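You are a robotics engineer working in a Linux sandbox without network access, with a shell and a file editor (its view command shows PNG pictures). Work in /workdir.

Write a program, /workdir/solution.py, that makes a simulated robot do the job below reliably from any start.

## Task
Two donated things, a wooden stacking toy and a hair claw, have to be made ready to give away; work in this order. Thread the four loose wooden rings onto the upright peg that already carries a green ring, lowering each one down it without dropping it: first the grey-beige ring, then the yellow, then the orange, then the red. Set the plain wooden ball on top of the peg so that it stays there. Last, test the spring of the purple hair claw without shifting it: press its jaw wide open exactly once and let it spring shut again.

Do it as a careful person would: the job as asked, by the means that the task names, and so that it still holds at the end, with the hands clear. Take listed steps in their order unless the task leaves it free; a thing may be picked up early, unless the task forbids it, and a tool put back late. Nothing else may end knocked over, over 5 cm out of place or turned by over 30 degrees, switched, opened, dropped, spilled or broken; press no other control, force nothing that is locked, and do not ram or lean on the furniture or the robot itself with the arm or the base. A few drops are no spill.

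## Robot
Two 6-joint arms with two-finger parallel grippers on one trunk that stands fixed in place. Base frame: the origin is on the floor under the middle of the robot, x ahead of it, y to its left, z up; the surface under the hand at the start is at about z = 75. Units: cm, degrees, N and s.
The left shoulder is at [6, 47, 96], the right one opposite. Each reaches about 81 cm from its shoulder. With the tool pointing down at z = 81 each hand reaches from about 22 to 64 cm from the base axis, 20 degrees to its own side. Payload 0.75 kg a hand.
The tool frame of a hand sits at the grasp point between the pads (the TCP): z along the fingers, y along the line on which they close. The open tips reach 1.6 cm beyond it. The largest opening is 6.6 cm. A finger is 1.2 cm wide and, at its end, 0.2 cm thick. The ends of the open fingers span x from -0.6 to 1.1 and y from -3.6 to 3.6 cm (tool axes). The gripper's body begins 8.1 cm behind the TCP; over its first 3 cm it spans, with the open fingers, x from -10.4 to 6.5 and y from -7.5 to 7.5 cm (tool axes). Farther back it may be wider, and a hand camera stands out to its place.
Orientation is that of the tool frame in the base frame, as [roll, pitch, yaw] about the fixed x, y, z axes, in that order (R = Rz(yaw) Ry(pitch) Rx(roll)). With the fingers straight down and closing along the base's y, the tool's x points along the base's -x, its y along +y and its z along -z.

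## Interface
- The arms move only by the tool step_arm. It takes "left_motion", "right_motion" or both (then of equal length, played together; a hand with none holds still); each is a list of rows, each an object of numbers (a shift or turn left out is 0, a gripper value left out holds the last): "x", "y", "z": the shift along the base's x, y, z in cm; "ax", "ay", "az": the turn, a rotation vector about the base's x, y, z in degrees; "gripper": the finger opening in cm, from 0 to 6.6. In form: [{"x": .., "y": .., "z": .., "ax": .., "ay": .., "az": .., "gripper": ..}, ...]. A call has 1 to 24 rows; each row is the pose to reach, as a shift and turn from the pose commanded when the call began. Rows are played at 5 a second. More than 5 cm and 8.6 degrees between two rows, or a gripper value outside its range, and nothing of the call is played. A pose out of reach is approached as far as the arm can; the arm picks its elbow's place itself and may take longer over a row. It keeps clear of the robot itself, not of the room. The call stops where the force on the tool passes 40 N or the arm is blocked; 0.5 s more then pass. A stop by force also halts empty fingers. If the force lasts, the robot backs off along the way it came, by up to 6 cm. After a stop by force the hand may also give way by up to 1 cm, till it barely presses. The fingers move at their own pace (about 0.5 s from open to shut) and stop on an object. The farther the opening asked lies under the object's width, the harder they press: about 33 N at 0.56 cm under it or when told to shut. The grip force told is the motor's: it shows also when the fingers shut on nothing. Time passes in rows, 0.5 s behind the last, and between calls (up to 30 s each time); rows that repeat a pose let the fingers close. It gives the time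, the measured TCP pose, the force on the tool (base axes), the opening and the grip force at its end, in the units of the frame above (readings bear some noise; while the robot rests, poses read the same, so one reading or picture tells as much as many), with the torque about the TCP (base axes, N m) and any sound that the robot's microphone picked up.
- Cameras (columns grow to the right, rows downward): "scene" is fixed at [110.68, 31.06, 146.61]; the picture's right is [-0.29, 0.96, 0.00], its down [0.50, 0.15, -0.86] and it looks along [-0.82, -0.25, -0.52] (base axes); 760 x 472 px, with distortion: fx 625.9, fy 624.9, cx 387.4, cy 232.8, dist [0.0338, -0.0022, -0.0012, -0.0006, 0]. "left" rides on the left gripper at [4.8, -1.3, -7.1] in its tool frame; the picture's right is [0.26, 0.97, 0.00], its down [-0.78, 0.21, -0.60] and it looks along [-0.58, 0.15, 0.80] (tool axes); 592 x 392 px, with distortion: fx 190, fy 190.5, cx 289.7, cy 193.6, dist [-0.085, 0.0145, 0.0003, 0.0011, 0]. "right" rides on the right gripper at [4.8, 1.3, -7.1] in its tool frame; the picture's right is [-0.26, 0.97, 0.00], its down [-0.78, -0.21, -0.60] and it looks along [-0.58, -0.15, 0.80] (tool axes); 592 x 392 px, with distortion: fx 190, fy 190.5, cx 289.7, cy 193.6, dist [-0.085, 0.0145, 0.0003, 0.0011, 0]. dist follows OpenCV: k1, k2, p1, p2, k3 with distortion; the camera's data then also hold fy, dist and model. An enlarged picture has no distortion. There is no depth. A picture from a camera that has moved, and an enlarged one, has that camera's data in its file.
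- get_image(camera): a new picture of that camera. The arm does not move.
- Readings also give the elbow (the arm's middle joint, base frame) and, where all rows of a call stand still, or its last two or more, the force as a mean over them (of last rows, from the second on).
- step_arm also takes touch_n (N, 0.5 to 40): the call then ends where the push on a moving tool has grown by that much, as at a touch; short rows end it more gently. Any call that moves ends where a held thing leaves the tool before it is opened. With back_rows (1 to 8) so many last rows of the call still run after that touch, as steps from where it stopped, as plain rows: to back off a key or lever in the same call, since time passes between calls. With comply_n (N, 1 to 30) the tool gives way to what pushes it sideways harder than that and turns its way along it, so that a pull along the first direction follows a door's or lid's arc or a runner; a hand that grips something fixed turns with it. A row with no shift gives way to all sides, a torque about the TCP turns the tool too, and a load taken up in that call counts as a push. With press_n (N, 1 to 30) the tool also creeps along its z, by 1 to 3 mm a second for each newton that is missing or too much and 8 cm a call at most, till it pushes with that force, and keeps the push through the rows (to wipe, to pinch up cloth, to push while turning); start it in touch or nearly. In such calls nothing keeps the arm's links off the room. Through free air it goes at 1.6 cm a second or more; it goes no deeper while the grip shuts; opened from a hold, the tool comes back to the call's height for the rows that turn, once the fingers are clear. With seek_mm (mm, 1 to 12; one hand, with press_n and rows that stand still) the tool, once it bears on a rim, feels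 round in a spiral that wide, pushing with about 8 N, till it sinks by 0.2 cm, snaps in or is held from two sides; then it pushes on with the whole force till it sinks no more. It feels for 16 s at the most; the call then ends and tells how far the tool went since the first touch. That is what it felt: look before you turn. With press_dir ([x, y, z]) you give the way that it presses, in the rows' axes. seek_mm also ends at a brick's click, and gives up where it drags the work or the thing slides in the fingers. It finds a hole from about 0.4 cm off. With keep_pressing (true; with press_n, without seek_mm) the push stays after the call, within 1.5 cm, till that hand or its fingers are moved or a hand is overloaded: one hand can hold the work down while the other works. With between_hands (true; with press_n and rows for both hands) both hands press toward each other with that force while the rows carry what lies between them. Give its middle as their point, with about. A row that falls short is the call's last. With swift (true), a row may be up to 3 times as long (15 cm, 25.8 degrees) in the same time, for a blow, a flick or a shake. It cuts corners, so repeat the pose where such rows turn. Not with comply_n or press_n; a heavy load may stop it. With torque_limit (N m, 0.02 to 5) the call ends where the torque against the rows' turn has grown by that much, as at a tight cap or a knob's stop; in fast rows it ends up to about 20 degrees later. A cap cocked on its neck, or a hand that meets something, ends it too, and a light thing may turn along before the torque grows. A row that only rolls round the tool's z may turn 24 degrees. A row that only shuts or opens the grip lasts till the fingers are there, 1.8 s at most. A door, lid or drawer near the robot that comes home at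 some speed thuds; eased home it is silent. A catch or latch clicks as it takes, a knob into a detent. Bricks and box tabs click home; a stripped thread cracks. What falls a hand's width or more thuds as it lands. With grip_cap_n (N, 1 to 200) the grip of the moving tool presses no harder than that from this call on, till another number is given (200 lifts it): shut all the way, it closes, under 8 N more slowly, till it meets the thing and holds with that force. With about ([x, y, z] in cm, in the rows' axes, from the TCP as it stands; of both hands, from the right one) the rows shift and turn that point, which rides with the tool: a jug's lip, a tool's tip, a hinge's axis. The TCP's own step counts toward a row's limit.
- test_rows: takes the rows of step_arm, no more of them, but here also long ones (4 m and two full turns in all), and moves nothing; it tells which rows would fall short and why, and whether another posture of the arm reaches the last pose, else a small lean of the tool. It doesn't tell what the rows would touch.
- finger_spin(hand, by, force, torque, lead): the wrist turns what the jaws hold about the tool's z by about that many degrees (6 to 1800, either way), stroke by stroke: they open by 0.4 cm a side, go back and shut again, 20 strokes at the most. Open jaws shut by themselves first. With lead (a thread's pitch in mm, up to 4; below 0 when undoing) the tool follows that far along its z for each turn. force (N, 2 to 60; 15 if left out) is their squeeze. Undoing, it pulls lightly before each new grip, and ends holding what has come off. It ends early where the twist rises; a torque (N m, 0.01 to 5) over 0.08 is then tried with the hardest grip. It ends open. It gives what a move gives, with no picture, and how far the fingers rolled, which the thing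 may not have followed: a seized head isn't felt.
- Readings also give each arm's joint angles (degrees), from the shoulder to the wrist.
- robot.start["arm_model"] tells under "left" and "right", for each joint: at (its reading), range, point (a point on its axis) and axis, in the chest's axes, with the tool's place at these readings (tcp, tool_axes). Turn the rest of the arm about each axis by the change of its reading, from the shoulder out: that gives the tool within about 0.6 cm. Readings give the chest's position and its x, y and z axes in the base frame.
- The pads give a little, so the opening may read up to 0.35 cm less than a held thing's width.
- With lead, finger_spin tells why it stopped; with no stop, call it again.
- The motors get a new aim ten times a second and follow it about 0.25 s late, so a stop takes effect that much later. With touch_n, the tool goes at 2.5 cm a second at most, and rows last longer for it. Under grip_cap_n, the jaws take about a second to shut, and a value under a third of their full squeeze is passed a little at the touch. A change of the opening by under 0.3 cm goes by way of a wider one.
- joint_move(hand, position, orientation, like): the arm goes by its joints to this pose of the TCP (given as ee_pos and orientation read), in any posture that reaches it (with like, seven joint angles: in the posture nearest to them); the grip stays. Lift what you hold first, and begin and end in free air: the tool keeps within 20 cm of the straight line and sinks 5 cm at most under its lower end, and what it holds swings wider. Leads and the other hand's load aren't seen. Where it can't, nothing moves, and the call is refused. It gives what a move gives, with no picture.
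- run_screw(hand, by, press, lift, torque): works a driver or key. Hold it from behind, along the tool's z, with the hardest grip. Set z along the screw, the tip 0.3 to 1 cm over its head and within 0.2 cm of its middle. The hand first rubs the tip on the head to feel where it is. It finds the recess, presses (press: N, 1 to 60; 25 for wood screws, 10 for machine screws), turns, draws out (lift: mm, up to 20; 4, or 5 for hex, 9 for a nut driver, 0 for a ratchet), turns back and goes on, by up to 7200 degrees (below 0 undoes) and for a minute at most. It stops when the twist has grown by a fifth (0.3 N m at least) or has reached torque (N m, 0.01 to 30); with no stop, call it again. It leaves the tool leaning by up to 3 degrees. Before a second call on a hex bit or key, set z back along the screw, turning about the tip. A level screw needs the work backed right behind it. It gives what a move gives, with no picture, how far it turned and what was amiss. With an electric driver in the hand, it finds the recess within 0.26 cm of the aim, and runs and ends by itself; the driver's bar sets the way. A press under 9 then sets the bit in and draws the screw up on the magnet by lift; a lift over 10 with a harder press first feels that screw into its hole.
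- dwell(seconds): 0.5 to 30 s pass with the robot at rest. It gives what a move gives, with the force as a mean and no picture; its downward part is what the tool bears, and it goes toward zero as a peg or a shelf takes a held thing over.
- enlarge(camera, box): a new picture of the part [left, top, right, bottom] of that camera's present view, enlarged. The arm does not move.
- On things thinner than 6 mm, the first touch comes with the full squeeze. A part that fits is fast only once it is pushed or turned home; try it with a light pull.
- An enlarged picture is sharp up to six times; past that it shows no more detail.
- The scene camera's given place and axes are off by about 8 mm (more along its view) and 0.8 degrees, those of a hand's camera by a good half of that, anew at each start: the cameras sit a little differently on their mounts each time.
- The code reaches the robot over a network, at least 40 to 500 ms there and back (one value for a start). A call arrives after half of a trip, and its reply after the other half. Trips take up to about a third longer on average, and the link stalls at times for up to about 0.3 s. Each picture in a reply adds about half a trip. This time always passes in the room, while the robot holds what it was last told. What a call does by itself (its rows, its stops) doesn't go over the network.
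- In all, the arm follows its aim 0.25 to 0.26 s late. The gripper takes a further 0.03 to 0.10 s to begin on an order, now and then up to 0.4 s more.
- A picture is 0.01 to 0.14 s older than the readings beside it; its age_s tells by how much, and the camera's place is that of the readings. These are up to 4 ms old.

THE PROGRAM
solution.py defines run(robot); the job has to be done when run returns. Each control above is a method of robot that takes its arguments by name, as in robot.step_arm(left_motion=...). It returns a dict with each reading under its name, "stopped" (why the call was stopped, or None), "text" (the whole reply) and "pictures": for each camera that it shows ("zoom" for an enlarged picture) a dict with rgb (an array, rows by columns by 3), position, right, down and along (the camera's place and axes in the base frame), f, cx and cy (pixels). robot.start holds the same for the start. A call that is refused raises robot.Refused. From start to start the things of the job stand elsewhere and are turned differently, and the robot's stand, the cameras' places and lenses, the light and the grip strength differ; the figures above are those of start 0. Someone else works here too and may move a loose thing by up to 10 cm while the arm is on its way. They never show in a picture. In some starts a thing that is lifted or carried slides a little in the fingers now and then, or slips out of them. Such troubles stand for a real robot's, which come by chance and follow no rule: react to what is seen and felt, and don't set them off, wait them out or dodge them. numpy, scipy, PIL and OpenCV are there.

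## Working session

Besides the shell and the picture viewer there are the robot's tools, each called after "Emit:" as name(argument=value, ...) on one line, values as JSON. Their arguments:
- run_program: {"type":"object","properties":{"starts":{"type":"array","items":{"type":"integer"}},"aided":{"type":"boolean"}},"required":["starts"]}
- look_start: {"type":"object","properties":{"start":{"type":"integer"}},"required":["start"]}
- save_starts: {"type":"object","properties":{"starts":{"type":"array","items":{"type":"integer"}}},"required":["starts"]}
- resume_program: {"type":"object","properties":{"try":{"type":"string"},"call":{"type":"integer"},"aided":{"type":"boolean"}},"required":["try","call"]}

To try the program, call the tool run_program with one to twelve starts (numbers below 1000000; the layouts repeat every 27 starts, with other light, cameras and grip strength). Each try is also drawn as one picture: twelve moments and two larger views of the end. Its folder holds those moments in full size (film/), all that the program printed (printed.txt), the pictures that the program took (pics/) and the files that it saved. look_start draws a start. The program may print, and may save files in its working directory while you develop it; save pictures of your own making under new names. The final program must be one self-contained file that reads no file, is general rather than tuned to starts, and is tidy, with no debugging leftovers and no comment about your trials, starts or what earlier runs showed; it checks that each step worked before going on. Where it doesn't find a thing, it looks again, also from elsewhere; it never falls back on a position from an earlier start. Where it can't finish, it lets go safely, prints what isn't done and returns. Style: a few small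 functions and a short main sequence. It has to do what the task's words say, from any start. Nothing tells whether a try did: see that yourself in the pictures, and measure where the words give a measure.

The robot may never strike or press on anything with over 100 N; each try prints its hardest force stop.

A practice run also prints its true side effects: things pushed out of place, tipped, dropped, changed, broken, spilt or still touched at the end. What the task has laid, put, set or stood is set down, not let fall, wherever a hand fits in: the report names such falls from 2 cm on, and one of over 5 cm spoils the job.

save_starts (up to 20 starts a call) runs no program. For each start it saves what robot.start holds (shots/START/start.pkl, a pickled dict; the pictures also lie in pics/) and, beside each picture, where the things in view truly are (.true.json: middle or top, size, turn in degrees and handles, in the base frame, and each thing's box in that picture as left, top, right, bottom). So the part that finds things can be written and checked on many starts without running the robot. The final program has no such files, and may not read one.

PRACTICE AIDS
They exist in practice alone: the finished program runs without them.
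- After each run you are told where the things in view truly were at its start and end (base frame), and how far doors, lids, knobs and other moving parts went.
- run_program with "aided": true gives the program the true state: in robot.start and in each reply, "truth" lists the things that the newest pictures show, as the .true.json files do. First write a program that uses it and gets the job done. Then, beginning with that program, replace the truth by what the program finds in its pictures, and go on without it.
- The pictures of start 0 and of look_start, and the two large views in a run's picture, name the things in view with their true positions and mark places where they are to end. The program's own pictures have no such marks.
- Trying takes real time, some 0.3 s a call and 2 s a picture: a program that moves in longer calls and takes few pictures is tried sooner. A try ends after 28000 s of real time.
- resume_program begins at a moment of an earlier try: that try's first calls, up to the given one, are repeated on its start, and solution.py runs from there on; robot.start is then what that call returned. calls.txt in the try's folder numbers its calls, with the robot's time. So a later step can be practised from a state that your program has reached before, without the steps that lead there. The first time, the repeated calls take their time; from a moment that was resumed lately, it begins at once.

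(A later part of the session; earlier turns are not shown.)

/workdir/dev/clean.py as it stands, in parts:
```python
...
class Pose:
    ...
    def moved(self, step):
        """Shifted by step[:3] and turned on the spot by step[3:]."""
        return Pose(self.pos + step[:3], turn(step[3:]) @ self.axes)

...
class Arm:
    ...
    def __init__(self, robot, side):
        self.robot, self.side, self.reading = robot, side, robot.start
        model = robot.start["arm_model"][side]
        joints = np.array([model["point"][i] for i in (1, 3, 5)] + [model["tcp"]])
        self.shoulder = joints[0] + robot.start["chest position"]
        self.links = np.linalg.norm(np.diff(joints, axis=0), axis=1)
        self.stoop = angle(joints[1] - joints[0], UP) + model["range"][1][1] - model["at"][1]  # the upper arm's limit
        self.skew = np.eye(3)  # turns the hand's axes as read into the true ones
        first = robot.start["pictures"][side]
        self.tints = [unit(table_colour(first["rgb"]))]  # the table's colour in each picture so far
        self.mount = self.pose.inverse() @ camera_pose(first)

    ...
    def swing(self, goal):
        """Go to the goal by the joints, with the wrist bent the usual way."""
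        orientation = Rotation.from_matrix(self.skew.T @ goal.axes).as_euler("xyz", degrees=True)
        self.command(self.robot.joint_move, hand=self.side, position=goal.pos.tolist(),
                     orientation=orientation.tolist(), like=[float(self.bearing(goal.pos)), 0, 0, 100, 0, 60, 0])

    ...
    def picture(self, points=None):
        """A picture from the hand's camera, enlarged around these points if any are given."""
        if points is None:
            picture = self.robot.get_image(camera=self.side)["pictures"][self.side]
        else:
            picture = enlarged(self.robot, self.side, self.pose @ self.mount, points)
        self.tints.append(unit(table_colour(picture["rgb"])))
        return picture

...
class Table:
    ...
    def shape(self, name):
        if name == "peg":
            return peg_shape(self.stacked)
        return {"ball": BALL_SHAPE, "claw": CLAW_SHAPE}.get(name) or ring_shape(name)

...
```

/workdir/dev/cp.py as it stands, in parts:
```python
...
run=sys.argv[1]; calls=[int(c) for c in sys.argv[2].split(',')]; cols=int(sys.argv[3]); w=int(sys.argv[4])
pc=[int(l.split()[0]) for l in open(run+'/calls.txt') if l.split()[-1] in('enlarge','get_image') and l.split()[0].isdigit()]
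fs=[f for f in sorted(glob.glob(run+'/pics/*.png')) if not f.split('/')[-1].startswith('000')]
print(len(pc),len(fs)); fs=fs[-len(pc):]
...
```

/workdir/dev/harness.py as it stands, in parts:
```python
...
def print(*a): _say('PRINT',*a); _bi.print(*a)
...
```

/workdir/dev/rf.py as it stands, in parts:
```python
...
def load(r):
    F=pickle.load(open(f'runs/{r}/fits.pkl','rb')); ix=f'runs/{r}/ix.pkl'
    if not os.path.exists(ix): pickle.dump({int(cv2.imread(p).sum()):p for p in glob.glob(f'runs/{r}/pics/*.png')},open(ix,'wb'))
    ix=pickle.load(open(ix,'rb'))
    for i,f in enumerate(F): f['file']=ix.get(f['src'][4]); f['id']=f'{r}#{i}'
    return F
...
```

Emit:
run_program(starts=[1036,1037,1038,1039,1040,1041,1042,1043,1044,1045,1046,1047])

```text
start 1036: the program ran to its end; ended at 410 s after 230 calls; force stops 0; side effects: none; picture: runs/048_start1036/film.png
truly, at the start (base frame, cm): stacking ring middle [53.7, -22.8, 75.9], turned 74.0 degrees; stacking peg middle [34.0, -28.0, 81.3], turned -90.0 degrees; stacking ring middle [37.5, -18.7, 75.9], turned 33.0 degrees; stacking ring middle [32.9, -36.9, 75.9], turned 100.0 degrees; stacking ring middle [24.1, -30.7, 75.9], turned 105.0 degrees; wooden ball middle [56.4, -7.6, 77.2], turned 89.0 degrees; hair claw jaw middle [30.8, -5.0, 76.7], turned to -0.0 degrees (shut 0.0, open 60.0); packing card middle [42.0, 54.0, 75.0], turned -90.0 degrees; ink pad middle [54.0, 50.0, 75.8], turned -90.0 degrees; rubber stamp middle [52.0, 60.0, 78.9], turned -90.0 degrees; gift box lid middle [49.9, 22.0, 83.9], turned -88.0 degrees; stacking ring middle [34.0, -28.0, 77.7], turned -90.0 degrees; nail polish bottle cap middle [48.1, -61.7, 79.5], turned -90.0 degrees; nail polish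 bottle cap middle [47.5, -64.7, 79.5], turned -90.0 degrees; nail polish bottle cap middle [45.1, -66.8, 79.5], turned -90.0 degrees; nail polish bottle cap middle [52.3, -60.5, 79.5], turned -90.0 degrees
truly, at the end (base frame, cm): stacking ring middle [33.7, -28.3, 79.6], turned 101.0 degrees; stacking peg middle [33.9, -28.1, 81.3], turned -90.0 degrees; stacking ring middle [33.7, -28.3, 81.4], turned 145.0 degrees; stacking ring middle [33.9, -28.2, 83.3], turned 36.0 degrees; stacking ring middle [33.7, -28.3, 85.1], turned -22.0 degrees; wooden ball middle [33.9, -28.3, 88.3], turned 85.0 degrees; hair claw jaw middle [31.1, -5.1, 76.7], turned to -0.0 degrees (shut 0.0, open 60.0); hair claw middle [28.6, -5.1, 77.2], turned -89.0 degrees; stacking ring middle [33.9, -28.1, 77.7], turned -90.0 degrees; packing card middle [42.0, 54.0, 75.0], turned -90.0 degrees; ink pad middle [54.0, 50.0, 75.8], turned -90.0 degrees; gift box lid middle [49.9, 22.0, 83.9], turned -88.0 degrees; rubber stamp middle [52.0, 60.0, 78.9], turned -90.0 degrees; gift box middle [49.9, 22.0, 79.8], turned -88.0 degrees; kitchen scale tare button middle [63.4, 46.5, 76.9], slid to -0.0 (shut 0.0, open 0.2); song book middle [51.1, -38.0, 75.6], turned -102.0 degrees
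truly, parts that move: hair claw jaw turns from 0 (shut) to 60 (open) degrees: -0 at the start, -0 to 60 on the way, -0 at the end; kitchen scale tare button slides from 0 (shut) to 2 (open) mm: -0 at the start, -0 to -0 on the way, -0 at the end; rear wheels turns from 0 (shut) to 360 (open) degrees: -0 at the start, -0 to -0 on the way, -0 at the end; front wheels turns from 0 (shut) to 360 (open) degrees: -0 at the start, -0 to -0 on the way, -0 at the end

start 1037: the program ran to its end; ended at 351 s after 230 calls; force stops 0; side effects: none; picture: runs/048_start1037/film.png
truly, at the start (base frame, cm): stacking ring middle [51.6, -16.8, 75.9], turned -53.0 degrees; stacking peg middle [39.0, -23.0, 81.3], turned -90.0 degrees; stacking ring middle [41.2, -14.8, 75.9], turned -91.0 degrees; stacking ring middle [38.5, -34.4, 75.9], turned -24.0 degrees; stacking ring middle [31.1, -24.4, 75.9], turned 178.0 degrees; wooden ball middle [43.1, 4.1, 77.2], turned -176.0 degrees; hair claw jaw middle [35.8, 0.0, 76.7], turned to -0.0 degrees (shut 0.0, open 60.0); gift box lid middle [54.9, 27.0, 83.9], turned -88.0 degrees; stacking ring middle [39.0, -23.0, 77.7], turned -90.0 degrees; packing card middle [47.0, 59.0, 75.0], turned -90.0 degrees; nail polish bottle cap middle [53.1, -56.7, 79.5], turned -90.0 degrees; ink pad middle [59.0, 55.0, 75.8], turned -90.0 degrees; gift box middle [54.9, 27.0, 79.8], turned -88.0 degrees; rubber stamp middle [57.0, 65.0, 78.9], turned -90.0 degrees; nail polish bottle cap middle [47.7, -63.9, 79.5], turned -90.0 degrees; nail polish bottle cap middle [57.3, -55.5, 79.5], turned -90.0 degrees
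truly, at the end (base frame, cm): stacking ring middle [38.9, -23.2, 79.6], turned -31.0 degrees; stacking peg middle [39.0, -23.1, 81.3], turned -90.0 degrees; stacking ring middle [38.9, -23.2, 81.4], turned 23.0 degrees; stacking ring middle [38.9, -23.2, 83.3], turned -77.0 degrees; stacking ring middle [39.0, -23.3, 85.1], turned -128.0 degrees; wooden ball middle [39.0, -23.2, 88.3], turned 155.0 degrees; hair claw jaw middle [35.9, 0.1, 76.7], turned to -0.0 degrees (shut 0.0, open 60.0); hair claw middle [33.5, 0.0, 77.2], turned -90.0 degrees; stacking ring middle [39.0, -23.1, 77.7], turned -90.0 degrees; gift box lid middle [54.9, 27.0, 83.9], turned -88.0 degrees; packing card middle [47.0, 59.0, 75.0], turned -90.0 degrees; ink pad middle [59.0, 55.0, 75.8], turned -90.0 degrees; gift box middle [54.9, 27.0, 79.8], turned -88.0 degrees; rubber stamp middle [57.0, 65.0, 78.9], turned -90.0 degrees
truly, parts that move: hair claw jaw turns from 0 (shut) to 60 (open) degrees: -0 at the start, -0 to 60 on the way, -0 at the end; rear wheels turns from 0 (shut) to 360 (open) degrees: -0 at the start, -0 to -0 on the way, -0 at the end; front wheels turns from 0 (shut) to 360 (open) degrees: -0 at the start, -0 to -0 on the way, -0 at the end

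start 1038: the program ran to its end; ended at 401 s after 238 calls; force stops 0; side effects: none; picture: runs/048_start1038/film.png
truly, at the start (base frame, cm): stacking ring middle [62.2, -16.6, 75.9], turned -170.0 degrees; stacking peg middle [42.7, -22.8, 81.3], turned 72.0 degrees; stacking ring middle [47.4, -11.9, 75.9], turned -98.0 degrees; stacking ring middle [37.0, -32.9, 75.9], turned 17.0 degrees; stacking ring middle [30.6, -22.3, 75.9], turned -55.0 degrees; wooden ball middle [50.5, 3.8, 77.2], turned 2.0 degrees; hair claw jaw middle [40.8, 0.0, 76.7], turned to -0.0 degrees (shut 0.0, open 60.0); hair claw middle [38.4, 0.0, 77.2], turned -90.0 degrees; stacking ring middle [42.7, -22.8, 77.7], turned 72.0 degrees; gift box lid middle [59.9, 27.0, 83.9], turned -88.0 degrees
truly, at the end (base frame, cm): stacking ring middle [42.6, -23.0, 79.6], turned -155.0 degrees; stacking peg middle [42.7, -22.8, 81.3], turned 72.0 degrees; stacking ring middle [42.6, -22.9, 81.4], turned -106.0 degrees; stacking ring middle [42.6, -22.9, 83.3], turned -54.0 degrees; stacking ring middle [42.6, -22.7, 85.1], turned -100.0 degrees; wooden ball middle [42.7, -22.8, 88.3], turned -35.0 degrees; hair claw jaw middle [41.1, 0.1, 76.7], turned to -0.0 degrees (shut 0.0, open 60.0); hair claw middle [38.6, 0.1, 77.2], turned -90.0 degrees; stacking ring middle [42.7, -22.9, 77.7], turned 72.0 degrees; gift box lid middle [59.9, 27.0, 83.9], turned -88.0 degrees; packing card middle [52.0, 59.0, 75.0], turned -90.0 degrees; gift box middle [59.9, 27.0, 79.8], turned -88.0 degrees; ink pad middle [64.0, 55.0, 75.8], turned -90.0 degrees; rubber stamp middle [62.0, 65.0, 78.9], turned -90.0 degrees; song book middle [61.1, -33.0, 75.6], turned -102.0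 degrees
truly, parts that move: hair claw jaw turns from 0 (shut) to 60 (open) degrees: -0 at the start, -0 to 60 on the way, -0 at the end; rear wheels turns from 0 (shut) to 360 (open) degrees: -0 at the start, -0 to -0 on the way, -0 at the end; front wheels turns from 0 (shut) to 360 (open) degrees: -0 at the start, -0 to -0 on the way, -0 at the end
Trying again: the red ring is not where it was.

start 1039: the program ran to its end; ended at 353 s after 229 calls; force stops 0; side effects: none; picture: runs/048_start1039/film.png
truly, at the start (base frame, cm): stacking ring middle [62.0, -18.1, 75.9], turned 129.0 degrees; stacking peg middle [39.0, -23.0, 81.3], turned -90.0 degrees; stacking ring middle [40.8, -12.9, 75.9], turned -45.0 degrees; stacking ring middle [26.7, -39.5, 75.9], turned -12.0 degrees; stacking ring middle [24.6, -27.1, 75.9], turned -32.0 degrees; wooden ball middle [56.4, 4.4, 77.2], turned -108.0 degrees; hair claw jaw middle [35.8, 0.0, 76.7], turned to -0.0 degrees (shut 0.0, open 60.0); hair claw middle [33.4, 0.0, 77.2], turned -90.0 degrees; nail polish bottle cap middle [53.1, -56.7, 79.5], turned -90.0 degrees; nail polish bottle cap middle [50.1, -61.8, 79.5], turned -90.0 degrees; nail polish bottle cap middle [52.5, -59.7, 79.5], turned -90.0 degrees; nail polish bottle cap middle [47.7, -63.9, 79.5], turned -90.0 degrees; stacking ring middle [39.0, -23.0, 77.7], turned -90.0 degrees; nail polish bottle cap middle [57.3, -55.5, 79.5], turned -90.0 degrees; nail polish bottle cap middle [55.8, -58.2, 79.5], turned -90.0 degrees; nail polish bottle middle [53.1, -56.7, 78.6], turned -90.0 degrees
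truly, at the end (base frame, cm): stacking ring middle [38.7, -23.1, 79.6], turned 137.0 degrees; stacking peg middle [38.9, -23.0, 81.3], turned -90.0 degrees; stacking ring middle [38.7, -23.1, 81.4], turned 36.0 degrees; stacking ring middle [38.9, -23.0, 83.3], turned -96.0 degrees; stacking ring middle [38.7, -23.1, 85.1], turned -152.0 degrees; wooden ball middle [38.8, -23.1, 88.3], turned -136.0 degrees; hair claw jaw middle [35.9, 0.0, 76.7], turned to -0.0 degrees (shut 0.0, open 60.0); hair claw middle [33.5, -0.1, 77.2], turned -90.0 degrees; stacking ring middle [38.9, -23.0, 77.7], turned -90.0 degrees; gift box lid middle [54.9, 27.0, 83.9], turned -88.0 degrees; packing card middle [47.0, 59.0, 75.0], turned -90.0 degrees; gift box middle [54.9, 27.0, 79.8], turned -88.0 degrees; ink pad middle [59.0, 55.0, 75.8], turned -90.0 degrees; rubber stamp middle [57.0, 65.0, 78.9], turned -90.0 degrees; song book middle [56.1, -33.0, 75.6], turned -102.0 degrees
truly, parts that move: hair claw jaw turns from 0 (shut) to 60 (open) degrees: -0 at the start, -0 to 60 on the way, -0 at the end; rear wheels turns from 0 (shut) to 360 (open) degrees: -0 at the start, -0 to -0 on the way, -0 at the end; front wheels turns from 0 (shut) to 360 (open) degrees: -0 at the start, -0 to -0 on the way, -0 at the end

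start 1040: the program ran to its end; ended at 405 s after 272 calls; force stops 0; side effects: none; picture: runs/048_start1040/film.png
truly, at the start (base frame, cm): stacking ring middle [45.4, -16.4, 75.9], turned -32.0 degrees; stacking peg middle [34.0, -23.0, 81.3], turned -90.0 degrees; stacking ring middle [35.6, -12.9, 75.9], turned 118.0 degrees; stacking ring middle [30.6, -34.1, 75.9], turned -162.0 degrees; stacking ring middle [25.2, -21.2, 75.9], turned 105.0 degrees; wooden ball middle [37.6, 0.6, 77.2], turned -48.0 degrees; hair claw jaw middle [30.8, 0.0, 76.7], turned to -0.0 degrees (shut 0.0, open 60.0); gift box lid middle [49.9, 27.0, 83.9], turned -88.0 degrees; packing card middle [42.0, 59.0, 75.0], turned -90.0 degrees; ink pad middle [54.0, 55.0, 75.8], turned -90.0 degrees; rubber stamp middle [52.0, 65.0, 78.9], turned -90.0 degrees; gift box middle [49.9, 27.0, 79.8], turned -88.0 degrees; kitchen scale tare button middle [63.4, 51.5, 76.9], slid to -0.0 (shut 0.0, open 0.2); stacking ring middle [34.0, -23.0, 77.7], turned -90.0 degrees; kitchen scale middle [72.0, 57.0, 75.9], turned -90.0 degrees
truly, at the end (base frame, cm): stacking ring middle [33.8, -23.3, 79.6], turned -78.0 degrees; stacking peg middle [33.9, -23.2, 81.3], turned -90.0 degrees; stacking ring middle [33.9, -23.4, 81.4], turned -140.0 degrees; stacking ring middle [33.9, -23.3, 83.3], turned 111.0 degrees; stacking ring middle [34.0, -23.3, 85.1], turned 12.0 degrees; wooden ball middle [33.8, -23.2, 88.3], turned -3.0 degrees; hair claw jaw middle [30.8, 0.0, 76.7], turned to -0.0 degrees (shut 0.0, open 60.0); hair claw middle [28.4, 0.0, 77.2], turned -90.0 degrees; stacking ring middle [33.9, -23.2, 77.7], turned -90.0 degrees; gift box lid middle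 [49.9, 27.0, 83.9], turned -88.0 degrees; packing card middle [42.0, 59.0, 75.0], turned -90.0 degrees; ink pad middle [54.0, 55.0, 75.8], turned -90.0 degrees; gift box middle [49.9, 27.0, 79.8], turned -88.0 degrees; rubber stamp middle [52.0, 65.0, 78.9], turned -90.0 degrees; kitchen scale tare button middle [63.4, 51.5, 76.9], slid to -0.0 (shut 0.0, open 0.2); song book middle [51.1, -33.0, 75.6], turned -102.0 degrees
truly, parts that move: hair claw jaw turns from 0 (shut) to 60 (open) degrees: -0 at the start, -0 to 60 on the way, -0 at the end; kitchen scale tare button slides from 0 (shut) to 2 (open) mm: -0 at the start, -0 to -0 on the way, -0 at the end; rear wheels turns from 0 (shut) to 360 (open) degrees: -0 at the start, -0 to -0 on the way, -0 at the end

start 1041: the program ran to its end; ended at 425 s after 231 calls; force stops 0; side effects: none; picture: runs/048_start1041/film.png
truly, at the start (base frame, cm): stacking ring middle [61.3, -17.2, 75.9], turned -33.0 degrees; stacking peg middle [44.0, -23.0, 81.3], turned -90.0 degrees; stacking ring middle [47.0, -11.3, 75.9], turned 166.0 degrees; stacking ring middle [44.9, -31.8, 75.9], turned 155.0 degrees; stacking ring middle [33.4, -26.4, 75.9], turned 93.0 degrees; wooden ball middle [52.6, 2.3, 77.2], turned -150.0 degrees; hair claw jaw middle [40.8, 0.0, 76.7], turned to -0.0 degrees (shut 0.0, open 60.0); hair claw middle [38.4, 0.0, 77.2], turned -90.0 degrees; stacking ring middle [44.0, -23.0, 77.7], turned -90.0 degrees
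truly, at the end (base frame, cm): stacking ring middle [43.8, -23.3, 79.6], turned -62.0 degrees; stacking peg middle [43.9, -23.1, 81.3], turned -90.0 degrees; stacking ring middle [43.8, -23.3, 81.4], turned 158.0 degrees; stacking ring middle [43.8, -23.3, 83.3], turned 107.0 degrees; stacking ring middle [43.9, -23.3, 85.1], turned 160.0 degrees; wooden ball middle [44.0, -23.2, 88.3], turned -154.0 degrees; hair claw jaw middle [41.1, 0.0, 76.7], turned to -0.0 degrees (shut 0.0, open 60.0); hair claw middle [38.7, 0.0, 77.2], turned -90.0 degrees; stacking ring middle [43.9, -23.2, 77.7], turned -90.0 degrees; gift box lid middle [59.9, 27.0, 83.9], turned -88.0 degrees; packing card middle [52.0, 59.0, 75.0], turned -90.0 degrees; gift box middle [59.9, 27.0, 79.8], turned -88.0 degrees; ink pad middle [64.0, 55.0, 75.8], turned -90.0 degrees; rubber stamp middle [62.0, 65.0, 78.9], turned -90.0 degrees; song book middle [61.1, -33.0, 75.6], turned -102.0 degrees
truly, parts that move: hair claw jaw turns from 0 (shut) to 60 (open) degrees: -0 at the start, -0 to 60 on the way, -0 at the end; rear wheels turns from 0 (shut) to 360 (open) degrees: -0 at the start, -0 to -0 on the way, -0 at the end; front wheels turns from 0 (shut) to 360 (open) degrees: -0 at the start, -0 to -0 on the way, -0 at the end

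start 1042: the program ran to its end; ended at 346 s after 226 calls; force stops 0; side effects: none; picture: runs/048_start1042/film.png
truly, at the start (base frame, cm): stacking ring middle [55.6, -16.0, 75.9], turned 154.0 degrees; stacking peg middle [44.6, -24.6, 81.3], turned -98.0 degrees; stacking ring middle [47.0, -13.0, 75.9], turned -90.0 degrees; stacking ring middle [44.4, -32.9, 75.9], turned -84.0 degrees; stacking ring middle [34.7, -28.0, 75.9], turned 7.0 degrees; wooden ball middle [62.3, -4.9, 77.2], turned 147.0 degrees; hair claw jaw middle [40.8, 0.0, 76.7], turned to -0.0 degrees (shut 0.0, open 60.0); stacking ring middle [44.6, -24.6, 77.7], turned -98.0 degrees; gift box lid middle [59.9, 27.0, 83.9], turned -88.0 degrees; packing card middle [52.0, 59.0, 75.0], turned -90.0 degrees; ink pad middle [64.0, 55.0, 75.8], turned -90.0 degrees; gift box middle [59.9, 27.0, 79.8], turned -88.0 degrees; rubber stamp middle [62.0, 65.0, 78.9], turned -90.0 degrees; hair claw middle [38.4, 0.0, 77.2], turned -90.0 degrees; song book middle [61.1, -33.0, 75.6], turned -102.0 degrees
truly, at the end (base frame, cm): stacking ring middle [44.3, -24.8, 79.6], turned -179.0 degrees; stacking peg middle [44.5, -24.7, 81.3], turned -98.0 degrees; stacking ring middle [44.3, -24.7, 81.4], turned -100.0 degrees; stacking ring middle [44.3, -24.7, 83.3], turned -136.0 degrees; stacking ring middle [44.3, -24.7, 85.1], turned 73.0 degrees; wooden ball middle [44.4, -24.7, 88.3], turned 111.0 degrees; hair claw jaw middle [41.0, 0.0, 76.7], turned to -0.0 degrees (shut 0.0, open 60.0); hair claw middle [38.5, 0.0, 77.2], turned -88.0 degrees; stacking ring middle [44.5, -24.7, 77.7], turned -98.0 degrees; gift box lid middle [59.9, 27.0, 83.9], turned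 -88.0 degrees; gift box middle [59.9, 27.0, 79.8], turned -88.0 degrees; packing card middle [52.0, 59.0, 75.0], turned -90.0 degrees; ink pad middle [64.0, 55.0, 75.8], turned -90.0 degrees; rubber stamp middle [62.0, 65.0, 78.9], turned -90.0 degrees; song book middle [61.1, -33.0, 75.6], turned -102.0 degrees
truly, parts that move: hair claw jaw turns from 0 (shut) to 60 (open) degrees: -0 at the start, -0 to 60 on the way, -0 at the end; rear wheels turns from 0 (shut) to 360 (open) degrees: -0 at the start, -0 to -0 on the way, -0 at the end; front wheels turns from 0 (shut) to 360 (open) degrees: -0 at the start, -0 to -0 on the way, -0 at the end

start 1043: the program ran to its end; ended at 442 s after 226 calls; force stops 0; side effects: none; picture: runs/048_start1043/film.png
truly, at the start (base frame, cm): stacking ring middle [61.4, -14.6, 75.9], turned -137.0 degrees; stacking peg middle [44.8, -22.6, 81.3], turned 159.0 degrees; stacking ring middle [47.0, -13.0, 75.9], turned -90.0 degrees; stacking ring middle [43.1, -32.2, 75.9], turned 102.0 degrees; stacking ring middle [30.8, -16.5, 75.9], turned -52.0 degrees; wooden ball middle [46.4, -1.6, 77.2], turned -168.0 degrees; hair claw jaw middle [40.8, 0.0, 76.7], turned to -0.0 degrees (shut 0.0, open 60.0); stacking ring middle [44.8, -22.6, 77.7], turned 159.0 degrees; nail polish bottle cap middle [58.1, -56.7, 79.5], turned -90.0 degrees; packing card middle [52.0, 59.0, 75.0], turned -90.0 degrees; gift box lid middle [59.9, 27.0, 83.9], turned -88.0 degrees; nail polish bottle cap middle [57.5, -59.7, 79.5], turned -90.0 degrees; nail polish bottle cap middle [62.3, -55.5, 79.5], turned -90.0 degrees; nail polish bottle cap middle [55.1, -61.8, 79.5], turned -90.0 degrees; song book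 middle [61.1, -33.0, 75.6], turned -102.0 degrees; nail polish bottle cap middle [60.8, -58.2, 79.5], turned -90.0 degrees
truly, at the end (base frame, cm): stacking ring middle [44.7, -22.7, 79.6], turned -135.0 degrees; stacking peg middle [44.7, -22.7, 81.3], turned 158.0 degrees; stacking ring middle [44.7, -22.6, 81.4], turned -108.0 degrees; stacking ring middle [44.7, -22.7, 83.3], turned 54.0 degrees; stacking ring middle [44.7, -22.7, 85.1], turned -10.0 degrees; wooden ball middle [44.8, -22.7, 88.3], turned -163.0 degrees; hair claw jaw middle [40.9, 0.1, 76.7], turned to -0.0 degrees (shut 0.0, open 60.0); hair claw middle [38.4, 0.1, 77.2], turned -90.0 degrees; stacking ring middle [44.7, -22.7, 77.7], turned 158.0 degrees; gift box lid middle [59.9, 27.0, 83.9], turned -88.0 degrees; packing card middle [52.0, 59.0, 75.0], turned -90.0 degrees; gift box middle [59.9, 27.0, 79.8], turned -88.0 degrees; ink pad middle [64.0, 55.0, 75.8], turned -90.0 degrees; rubber stamp middle [62.0, 65.0, 78.9], turned -90.0 degrees; song book middle [61.1, -33.0, 75.6], turned -102.0 degrees
truly, parts that move: hair claw jaw turns from 0 (shut) to 60 (open) degrees: -0 at the start, -0 to 60 on the way, -0 at the end; kitchen scale tare button slides from 0 (shut) to 2 (open) mm: -0 at the start, -0 to -0 on the way, -0 at the end; rear wheels turns from 0 (shut) to 360 (open) degrees: -0 at the start, -0 to -0 on the way, -0 at the end; front wheels turns from 0 (shut) to 360 (open) degrees: -0 at the start, -0 to -0 on the way, -0 at the end

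start 1044: the program ran to its end; ended at 389 s after 225 calls; force stops 0; side effects: none; picture: runs/048_start1044/film.png
truly, at the start (base frame, cm): stacking ring middle [52.5, -16.0, 75.9], turned -122.0 degrees; stacking peg middle [37.0, -23.1, 81.3], turned -91.0 degrees; stacking ring middle [41.1, -8.4, 75.9], turned 163.0 degrees; stacking ring middle [34.7, -33.4, 75.9], turned -129.0 degrees; stacking ring middle [23.8, -19.4, 75.9], turned 114.0 degrees; wooden ball middle [63.5, -9.1, 77.2], turned -3.0 degrees; hair claw jaw middle [35.8, 0.0, 76.7], turned to -0.0 degrees (shut 0.0, open 60.0); gift box lid middle [54.9, 27.0, 83.9], turned -88.0 degrees; packing card middle [47.0, 59.0, 75.0], turned -90.0 degrees; ink pad middle [59.0, 55.0, 75.8], turned -90.0 degrees; gift box middle [54.9, 27.0, 79.8], turned -88.0 degrees; rubber stamp middle [57.0, 65.0, 78.9], turned -90.0 degrees; kitchen scale tare button middle [68.4, 51.5, 76.9], slid to -0.0 (shut 0.0, open 0.2); stacking ring middle [37.0, -23.1, 77.7], turned -91.0 degrees
truly, at the end (base frame, cm): stacking ring middle [36.8, -23.1, 79.6], turned -86.0 degrees; stacking peg middle [37.0, -23.1, 81.3], turned -91.0 degrees; stacking ring middle [36.8, -23.0, 81.4], turned 76.0 degrees; stacking ring middle [36.8, -23.0, 83.3], turned 162.0 degrees; stacking ring middle [36.8, -23.1, 85.1], turned 3.0 degrees; wooden ball middle [36.9, -23.1, 88.3], turned 13.0 degrees; hair claw jaw middle [36.0, 0.1, 76.7], turned to -0.0 degrees (shut 0.0, open 60.0); hair claw middle [33.5, 0.1, 77.2], turned -90.0 degrees; stacking ring middle [37.0, -23.1, 77.7], turned -91.0 degrees; gift box lid middle [54.9, 27.0, 83.9], turned -88.0 degrees; packing card middle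 [47.0, 59.0, 75.0], turned -90.0 degrees; gift box middle [54.9, 27.0, 79.8], turned -88.0 degrees; ink pad middle [59.0, 55.0, 75.8], turned -90.0 degrees; rubber stamp middle [57.0, 65.0, 78.9], turned -90.0 degrees; kitchen scale tare button middle [68.4, 51.5, 76.9], slid to -0.0 (shut 0.0, open 0.2); song book middle [56.1, -33.0, 75.6], turned -102.0 degrees
truly, parts that move: hair claw jaw turns from 0 (shut) to 60 (open) degrees: -0 at the start, -0 to 60 on the way, -0 at the end; kitchen scale tare button slides from 0 (shut) to 2 (open) mm: -0 at the start, -0 to -0 on the way, -0 at the end; rear wheels turns from 0 (shut) to 360 (open) degrees: -0 at the start, -0 to -0 on the way, -0 at the end; front wheels turns from 0 (shut) to 360 (open) degrees: -0 at the start, -0 to -0 on the way, -0 at the end

start 1045: the program ran to its end; ended at 401 s after 245 calls; force stops 0; side effects: none; picture: runs/048_start1045/film.png
truly, at the start (base frame, cm): stacking ring middle [62.4, -16.8, 75.9], turned 86.0 degrees; stacking peg middle [42.2, -25.1, 81.3], turned 93.0 degrees; stacking ring middle [46.4, -14.9, 75.9], turned 177.0 degrees; stacking ring middle [36.7, -36.4, 75.9], turned 171.0 degrees; stacking ring middle [33.1, -20.4, 75.9], turned 71.0 degrees; wooden ball middle [53.1, 3.0, 77.2], turned 55.0 degrees; hair claw jaw middle [40.8, 0.0, 76.7], turned to -0.0 degrees (shut 0.0, open 60.0); stacking ring middle [42.2, -25.1, 77.7], turned 93.0 degrees; gift box lid middle [59.9, 27.0, 83.9], turned -88.0 degrees; packing card middle [52.0, 59.0, 75.0], turned -90.0 degrees; ink pad middle [64.0, 55.0, 75.8], turned -90.0 degrees
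truly, at the end (base frame, cm): stacking ring middle [42.1, -25.1, 79.6], turned 80.0 degrees; stacking peg middle [42.2, -25.1, 81.3], turned 93.0 degrees; stacking ring middle [42.1, -25.2, 81.4], turned -151.0 degrees; stacking ring middle [42.1, -25.1, 83.3], turned 115.0 degrees; stacking ring middle [42.2, -25.1, 85.1], turned 117.0 degrees; wooden ball middle [42.3, -25.2, 88.3], turned 38.0 degrees; hair claw jaw middle [41.0, 0.2, 76.7], turned to -0.0 degrees (shut 0.0, open 60.0); hair claw middle [38.5, 0.2, 77.2], turned -90.0 degrees; stacking ring middle [42.2, -25.1, 77.7], turned 93.0 degrees; gift box lid middle [59.9, 27.0, 83.9], turned -88.0 degrees; packing card middle [52.0, 59.0, 75.0], turned -90.0 degrees; gift box middle [59.9, 27.0, 79.8], turned -88.0 degrees; ink pad middle [64.0, 55.0, 75.8], turned -90.0 degrees; rubber stamp middle [62.0, 65.0, 78.9], turned -90.0 degrees; song book middle [61.1, -33.0, 75.6], turned -102.0 degrees
truly, parts that move: hair claw jaw turns from 0 (shut) to 60 (open) degrees: -0 at the start, -0 to 60 on the way, -0 at the end; rear wheels turns from 0 (shut) to 360 (open) degrees: -0 at the start, -0 to -0 on the way, -0 at the end; front wheels turns from 0 (shut) to 360 (open) degrees: -0 at the start, -0 to -0 on the way, -0 at the end
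Trying again: the yellow ring is not where it was.

start 1046: the program ran to its end; ended at 396 s after 239 calls; force stops 0; side effects: none; picture: runs/048_start1046/film.png
truly, at the start (base frame, cm): stacking ring middle [53.4, -17.3, 75.9], turned -99.0 degrees; stacking peg middle [34.4, -25.3, 81.3], turned 171.0 degrees; stacking ring middle [39.2, -8.5, 75.9], turned -116.0 degrees; stacking ring middle [34.0, -37.5, 75.9], turned 105.0 degrees; stacking ring middle [25.1, -29.4, 75.9], turned -81.0 degrees; wooden ball middle [49.7, 0.1, 77.2], turned 152.0 degrees; hair claw jaw middle [30.8, 0.0, 76.7], turned to -0.0 degrees (shut 0.0, open 60.0); gift box lid middle [49.9, 27.0, 83.9], turned -88.0 degrees; nail polish bottle cap middle [48.1, -56.7, 79.5], turned -90.0 degrees; nail polish bottle cap middle [45.1, -61.8, 79.5], turned -90.0 degrees; nail polish bottle cap middle [47.5, -59.7, 79.5], turned -90.0 degrees; nail polish bottle cap middle [42.7, -63.9, 79.5], turned -90.0 degrees; nail polish bottle cap middle [52.3, -55.5, 79.5], turned -90.0 degrees; packing card middle [42.0, 59.0, 75.0], turned -90.0 degrees; nail polish bottle cap middle [50.8, -58.2, 79.5], turned -90.0 degrees; ink pad middle [54.0, 55.0, 75.8], turned -90.0 degrees
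truly, at the end (base frame, cm): stacking ring middle [34.3, -25.3, 79.6], turned -73.0 degrees; stacking peg middle [34.4, -25.3, 81.3], turned 171.0 degrees; stacking ring middle [34.3, -25.4, 81.4], turned -168.0 degrees; stacking ring middle [34.2, -25.4, 83.3], turned 34.0 degrees; stacking ring middle [34.2, -25.4, 85.1], turned 144.0 degrees; wooden ball middle [34.3, -25.4, 88.3], turned 118.0 degrees; hair claw jaw middle [31.0, 0.0, 76.7], turned to -0.0 degrees (shut 0.0, open 60.0); hair claw middle [28.5, 0.0, 77.2], turned -89.0 degrees; stacking ring middle [34.4, -25.3, 77.7], turned 171.0 degrees; gift box lid middle [49.9, 27.0, 83.9], turned -88.0 degrees; packing card middle [42.0, 59.0, 75.0], turned -90.0 degrees; ink pad middle [54.0, 55.0, 75.8], turned -90.0 degrees; gift box middle [49.9, 27.0, 79.8], turned -88.0 degrees; rubber stamp middle [52.0, 65.0, 78.9], turned -90.0 degrees; kitchen scale tare button middle [63.4, 51.5, 76.9], slid to -0.0 (shut 0.0, open 0.2); song book middle [51.1, -33.0, 75.6], turned -102.0 degrees
truly, parts that move: hair claw jaw turns from 0 (shut) to 60 (open) degrees: -0 at the start, -0 to 60 on the way, -0 at the end; kitchen scale tare button slides from 0 (shut) to 2 (open) mm: -0 at the start, -0 to -0 on the way, -0 at the end; rear wheels turns from 0 (shut) to 360 (open) degrees: -0 at the start, -0 to -0 on the way, -0 at the end; front wheels turns from 0 (shut) to 360 (open) degrees: -0 at the start, -0 to -0 on the way, -0 at the end
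Trying again: the ball is not where it was.

start 1047: the program ran to its end; ended at 325 s after 298 calls; force stops 0; side effects: none; picture: runs/048_start1047/film.png
truly, at the start (base frame, cm): stacking ring middle [49.3, -17.6, 75.9], turned -61.0 degrees; stacking peg middle [32.6, -25.1, 81.3], turned -78.0 degrees; stacking ring middle [38.8, -15.5, 75.9], turned -120.0 degrees; stacking ring middle [34.0, -34.1, 75.9], turned -27.0 degrees; stacking ring middle [23.5, -22.9, 75.9], turned 0.0 degrees; wooden ball middle [44.8, 5.3, 77.2], turned -89.0 degrees; hair claw jaw middle [30.8, 0.0, 76.7], turned to -0.0 degrees (shut 0.0, open 60.0); gift box lid middle [49.9, 27.0, 83.9], turned -88.0 degrees; stacking ring middle [32.6, -25.1, 77.7], turned -78.0 degrees; packing card middle [42.0, 59.0, 75.0], turned -90.0 degrees; ink pad middle [54.0, 55.0, 75.8], turned -90.0 degrees; rubber stamp middle [52.0, 65.0, 78.9], turned -90.0 degrees; gift box middle [49.9, 27.0, 79.8], turned -88.0 degrees; song book middle [51.1, -33.0, 75.6], turned -102.0 degrees; kitchen scale tare button middle [63.4, 51.5, 76.9], slid to -0.0 (shut 0.0, open 0.2)
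truly, at the end (base frame, cm): stacking ring middle [32.2, -25.2, 79.6], turned -25.0 degrees; stacking peg middle [32.4, -25.2, 81.3], turned -78.0 degrees; stacking ring middle [32.2, -25.2, 81.4], turned -29.0 degrees; stacking ring middle [32.2, -25.2, 83.3], turned -112.0 degrees; stacking ring middle [32.2, -25.2, 85.1], turned -105.0 degrees; wooden ball middle [32.3, -25.2, 88.3], turned -91.0 degrees; hair claw jaw middle [30.8, 0.1, 76.7], turned to -0.0 degrees (shut 0.0, open 60.0); hair claw middle [28.4, 0.1, 77.2], turned -90.0 degrees; stacking ring middle [32.4, -25.1, 77.7], turned -78.0 degrees; gift box lid middle [49.9, 27.0, 83.9], turned -88.0 degrees; packing card middle [42.0, 59.0, 75.0], turned -90.0 degrees; ink pad middle [54.0, 55.0, 75.8], turned -90.0 degrees; gift box middle [49.9, 27.0, 79.8], turned -88.0 degrees; rubber stamp middle [52.0, 65.0, 78.9], turned -90.0 degrees; kitchen scale tare button middle [63.4, 51.5, 76.9], slid to -0.0 (shut 0.0, open 0.2); song book middle [51.1, -33.0, 75.6], turned -102.0 degrees
truly, parts that move: hair claw jaw turns from 0 (shut) to 60 (open) degrees: -0 at the start, -0 to 60 on the way, -0 at the end; kitchen scale tare button slides from 0 (shut) to 2 (open) mm: -0 at the start, -0 to -0 on the way, -0 at the end; rear wheels turns from 0 (shut) to 360 (open) degrees: -0 at the start, -0 to -0 on the way, -0 at the end; front wheels turns from 0 (shut) to 360 (open) degrees: -0 at the start, -0 to -0 on the way, -0 at the end
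```

Emit:
run_program(starts=[1048,1049,1050])

```text
start 1048: the program ran to its end; ended at 405 s after 219 calls; force stops 0; side effects: none; picture: runs/049_start1048/film.png
truly, at the start (base frame, cm): stacking ring middle [62.6, -16.4, 75.9], turned 112.0 degrees; stacking peg middle [44.3, -25.0, 81.3], turned 87.0 degrees; stacking ring middle [52.2, -10.4, 75.9], turned -114.0 degrees; stacking ring middle [46.5, -36.7, 75.9], turned 62.0 degrees; stacking ring middle [27.8, -25.9, 75.9], turned -115.0 degrees; wooden ball middle [56.9, 3.1, 77.2], turned 27.0 degrees; hair claw jaw middle [40.8, 0.0, 76.7], turned to -0.0 degrees (shut 0.0, open 60.0); hair claw middle [38.4, 0.0, 77.2], turned -90.0 degrees; stacking ring middle [44.3, -25.0, 77.7], turned 87.0 degrees; gift box lid middle [59.9, 27.0, 83.9], turned -88.0 degrees
truly, at the end (base frame, cm): stacking ring middle [44.3, -25.0, 79.6], turned 79.0 degrees; stacking peg middle [44.3, -25.0, 81.3], turned 87.0 degrees; stacking ring middle [44.3, -25.1, 81.4], turned -118.0 degrees; stacking ring middle [44.2, -25.1, 83.3], turned 17.0 degrees; stacking ring middle [44.2, -25.1, 85.1], turned 147.0 degrees; wooden ball middle [44.3, -25.1, 88.3], turned -6.0 degrees; hair claw jaw middle [40.9, 0.0, 76.7], turned to -0.0 degrees (shut 0.0, open 60.0); hair claw middle [38.4, 0.1, 77.2], turned -92.0 degrees; stacking ring middle [44.3, -25.0, 77.7], turned 87.0 degrees; gift box lid middle [59.9, 27.0, 83.9], turned -88.0 degrees; gift box middle [59.9, 27.0, 79.8], turned -88.0 degrees; packing card middle [52.0, 59.0, 75.0], turned -90.0 degrees; ink pad middle [64.0, 55.0, 75.8], turned -90.0 degrees; rubber stamp middle [62.0, 65.0, 78.9], turned -90.0 degrees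; song book middle [61.1, -33.0, 75.6], turned -102.0 degrees
truly, parts that move: hair claw jaw turns from 0 (shut) to 60 (open) degrees: -0 at the start, -0 to 60 on the way, -0 at the end; rear wheels turns from 0 (shut) to 360 (open) degrees: -0 at the start, -0 to -0 on the way, -0 at the end; front wheels turns from 0 (shut) to 360 (open) degrees: -0 at the start, -0 to -0 on the way, -0 at the end

start 1049: the program ran to its end; ended at 410 s after 227 calls; force stops 0; side effects: none; picture: runs/049_start1049/film.png
truly, at the start (base frame, cm): stacking ring middle [51.4, -16.8, 75.9], turned 77.0 degrees; stacking peg middle [35.7, -21.9, 81.3], turned 96.0 degrees; stacking ring middle [40.6, -11.6, 75.9], turned -108.0 degrees; stacking ring middle [38.9, -35.0, 75.9], turned -84.0 degrees; stacking ring middle [22.4, -21.4, 75.9], turned 25.0 degrees; wooden ball middle [60.8, -17.2, 77.2], turned 52.0 degrees; hair claw jaw middle [35.8, 0.0, 76.7], turned to -0.0 degrees (shut 0.0, open 60.0); gift box lid middle [54.9, 27.0, 83.9], turned -88.0 degrees; nail polish bottle cap middle [53.1, -56.7, 79.5], turned -90.0 degrees; nail polish bottle cap middle [50.1, -61.8, 79.5], turned -90.0 degrees; nail polish bottle cap middle [47.7, -63.9, 79.5], turned -90.0 degrees; nail polish bottle cap middle [52.5, -59.7, 79.5], turned -90.0 degrees; packing card middle [47.0, 59.0, 75.0], turned -90.0 degrees; nail polish bottle cap middle [55.8, -58.2, 79.5], turned -90.0 degrees; nail polish bottle cap middle [57.3, -55.5, 79.5], turned -90.0 degrees; rice cake bag middle [33.6, -63.9, 76.4], turned -167.0 degrees
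truly, at the end (base frame, cm): stacking ring middle [35.3, -22.1, 79.6], turned 61.0 degrees; stacking peg middle [35.5, -22.0, 81.3], turned 96.0 degrees; stacking ring middle [35.3, -22.0, 81.4], turned -15.0 degrees; stacking ring middle [35.4, -22.0, 83.3], turned -139.0 degrees; stacking ring middle [35.3, -22.1, 85.1], turned -93.0 degrees; wooden ball middle [35.4, -22.1, 88.3], turned 44.0 degrees; hair claw jaw middle [35.9, 0.0, 76.7], turned to -0.0 degrees (shut 0.0, open 60.0); hair claw middle [33.5, 0.0, 77.2], turned -90.0 degrees; stacking ring middle [35.5, -22.0, 77.7], turned 96.0 degrees; gift box lid middle [54.9, 27.0, 83.9], turned -88.0 degrees; packing card middle [47.0, 59.0, 75.0], turned -90.0 degrees; gift box middle [54.9, 27.0, 79.8], turned -88.0 degrees; ink pad middle [59.0, 55.0, 75.8], turned -90.0 degrees; rubber stamp middle [57.0, 65.0, 78.9], turned -90.0 degrees; kitchen scale tare button middle [68.4, 51.5, 76.9], slid to -0.0 (shut 0.0, open 0.2); song book middle [56.1, -33.0, 75.6], turned -102.0 degrees
truly, parts that move: hair claw jaw turns from 0 (shut) to 60 (open) degrees: -0 at the start, -0 to 60 on the way, -0 at the end; kitchen scale tare button slides from 0 (shut) to 2 (open) mm: -0 at the start, -0 to -0 on the way, -0 at the end; rear wheels turns from 0 (shut) to 360 (open) degrees: -0 at the start, -0 to -0 on the way, -0 at the end; front wheels turns from 0 (shut) to 360 (open) degrees: -0 at the start, -0 to -0 on the way, -0 at the end

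start 1050: the program ran to its end; ended at 391 s after 232 calls; force stops 0; side effects: none; picture: runs/049_start1050/film.png
truly, at the start (base frame, cm): stacking ring middle [50.4, -16.3, 75.9], turned -131.0 degrees; stacking peg middle [36.5, -25.0, 81.3], turned -64.0 degrees; stacking ring middle [41.4, -14.4, 75.9], turned 89.0 degrees; stacking ring middle [38.4, -39.2, 75.9], turned -74.0 degrees; stacking ring middle [25.3, -31.7, 75.9], turned -30.0 degrees; wooden ball middle [59.4, 0.9, 77.2], turned -79.0 degrees; hair claw jaw middle [35.8, 0.0, 76.7], turned to -0.0 degrees (shut 0.0, open 60.0); stacking ring middle [36.5, -25.0, 77.7], turned -64.0 degrees; gift box lid middle [54.9, 27.0, 83.9], turned -88.0 degrees; packing card middle [47.0, 59.0, 75.0], turned -90.0 degrees; ink pad middle [59.0, 55.0, 75.8], turned -90.0 degrees; gift box middle [54.9, 27.0, 79.8], turned -88.0 degrees; rubber stamp middle [57.0, 65.0, 78.9], turned -90.0 degrees; song book middle [56.1, -33.0, 75.6], turned -102.0 degrees; kitchen scale tare button middle [68.4, 51.5, 76.9], slid to -0.0 (shut 0.0, open 0.2); hair claw middle [33.4, 0.0, 77.2], turned -90.0 degrees
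truly, at the end (base frame, cm): stacking ring middle [36.2, -25.0, 79.6], turned -92.0 degrees; stacking peg middle [36.4, -25.1, 81.3], turned -64.0 degrees; stacking ring middle [36.2, -25.0, 81.4], turned 91.0 degrees; stacking ring middle [36.4, -25.1, 83.3], turned -130.0 degrees; stacking ring middle [36.2, -25.0, 85.1], turned -111.0 degrees; wooden ball middle [36.3, -25.2, 88.3], turned -80.0 degrees; hair claw jaw middle [35.9, 0.1, 76.7], turned to -0.0 degrees (shut 0.0, open 60.0); hair claw middle [33.5, 0.1, 77.2], turned -90.0 degrees; stacking ring middle [36.4, -25.1, 77.7], turned -64.0 degrees; gift box lid middle [54.9, 27.0, 83.9], turned -88.0 degrees; packing card middle [47.0, 59.0, 75.0], turned -90.0 degrees; ink pad middle [59.0, 55.0, 75.8], turned -90.0 degrees; gift box middle [54.9, 27.0, 79.8], turned -88.0 degrees; rubber stamp middle [57.0, 65.0, 78.9], turned -90.0 degrees; kitchen scale tare button middle [68.4, 51.5, 76.9], slid to -0.0 (shut 0.0, open 0.2); song book middle [56.1, -33.0, 75.6], turned -102.0 degrees
truly, parts that move: hair claw jaw turns from 0 (shut) to 60 (open) degrees: -0 at the start, -0 to 60 on the way, -0 at the end; kitchen scale tare button slides from 0 (shut) to 2 (open) mm: -0 at the start, -0 to -0 on the way, -0 at the end; rear wheels turns from 0 (shut) to 360 (open) degrees: -0 at the start, -0 to -0 on the way, -0 at the end; front wheels turns from 0 (shut) to 360 (open) degrees: -0 at the start, -0 to -0 on the way, -0 at the end
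Trying again: the ball is not where it was.
```

```bash
cd /workdir && cat > dev/moved.py <<'E'
# for each run: find a hand picture followed by (rise) and a scene picture with no joint_move between
import sys,glob,cv2,json,numpy as np
rows=[]
for run in sys.argv[1:]:
    L=[l.split() for l in open(run+'/calls.txt') if l.split()[0].isdigit()]
    names={int(l[0]):l[-1] for l in L}
    pc=[c for c,n in names.items() if n in('enlarge','get_image')]
    fs=[f for f in sorted(glob.glob(run+'/pics/*.png')) if not f.split('/')[-1].startswith('000')][-len(pc):]
    sc=[json.load(open(f[:-3]+'json'))['position'][0]>100 for f in fs]
    for i in range(6,len(pc)):
        if sc[i] and not sc[i-1] and all(names[c]!='joint_move' for c in range(pc[i-1],pc[i])):
            j=max(k for k in range(i) if sc[k]); ims=[]
            print(run,[pc[k] for k in (j,i-2,i-1,i)],'hand pictures since arrival',i-1-j,'camera z',json.load(open(fs[i-1][:-3]+'json'))['position'][2])
            for k in (j,i-2,i-1,i):
                im=cv2.imread(fs[k]); s=min(380/im.shape[1],240/im.shape[0]); im=cv2.resize(im,None,fx=s,fy=s,interpolation=cv2.INTER_AREA)
                t=np.zeros((242,382,3),np.uint8); t[:im.shape[0],:im.shape[1]]=im; cv2.putText(t,f'{run[-4:]} c{pc[k]}',(4,20),0,.6,(0,0,255),2); ims.append(t)
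            rows.append(np.hstack(ims))
cv2.imwrite('view/moved.png',np.vstack(rows))
E
python3 dev/moved.py $(grep -l "not where" runs/04[689]_*/printed.txt | xargs -n1 dirname)
```

```text
runs/046_start1024 [55, 56, 58, 60] hand pictures since arrival 2 camera z 87.67
runs/048_start1038 [139, 140, 142, 144] hand pictures since arrival 2 camera z 87.44
runs/048_start1045 [61, 62, 64, 66] hand pictures since arrival 2 camera z 88.26
runs/049_start1050 [168, 169, 172, 174] hand pictures since arrival 2 camera z 84.55
```

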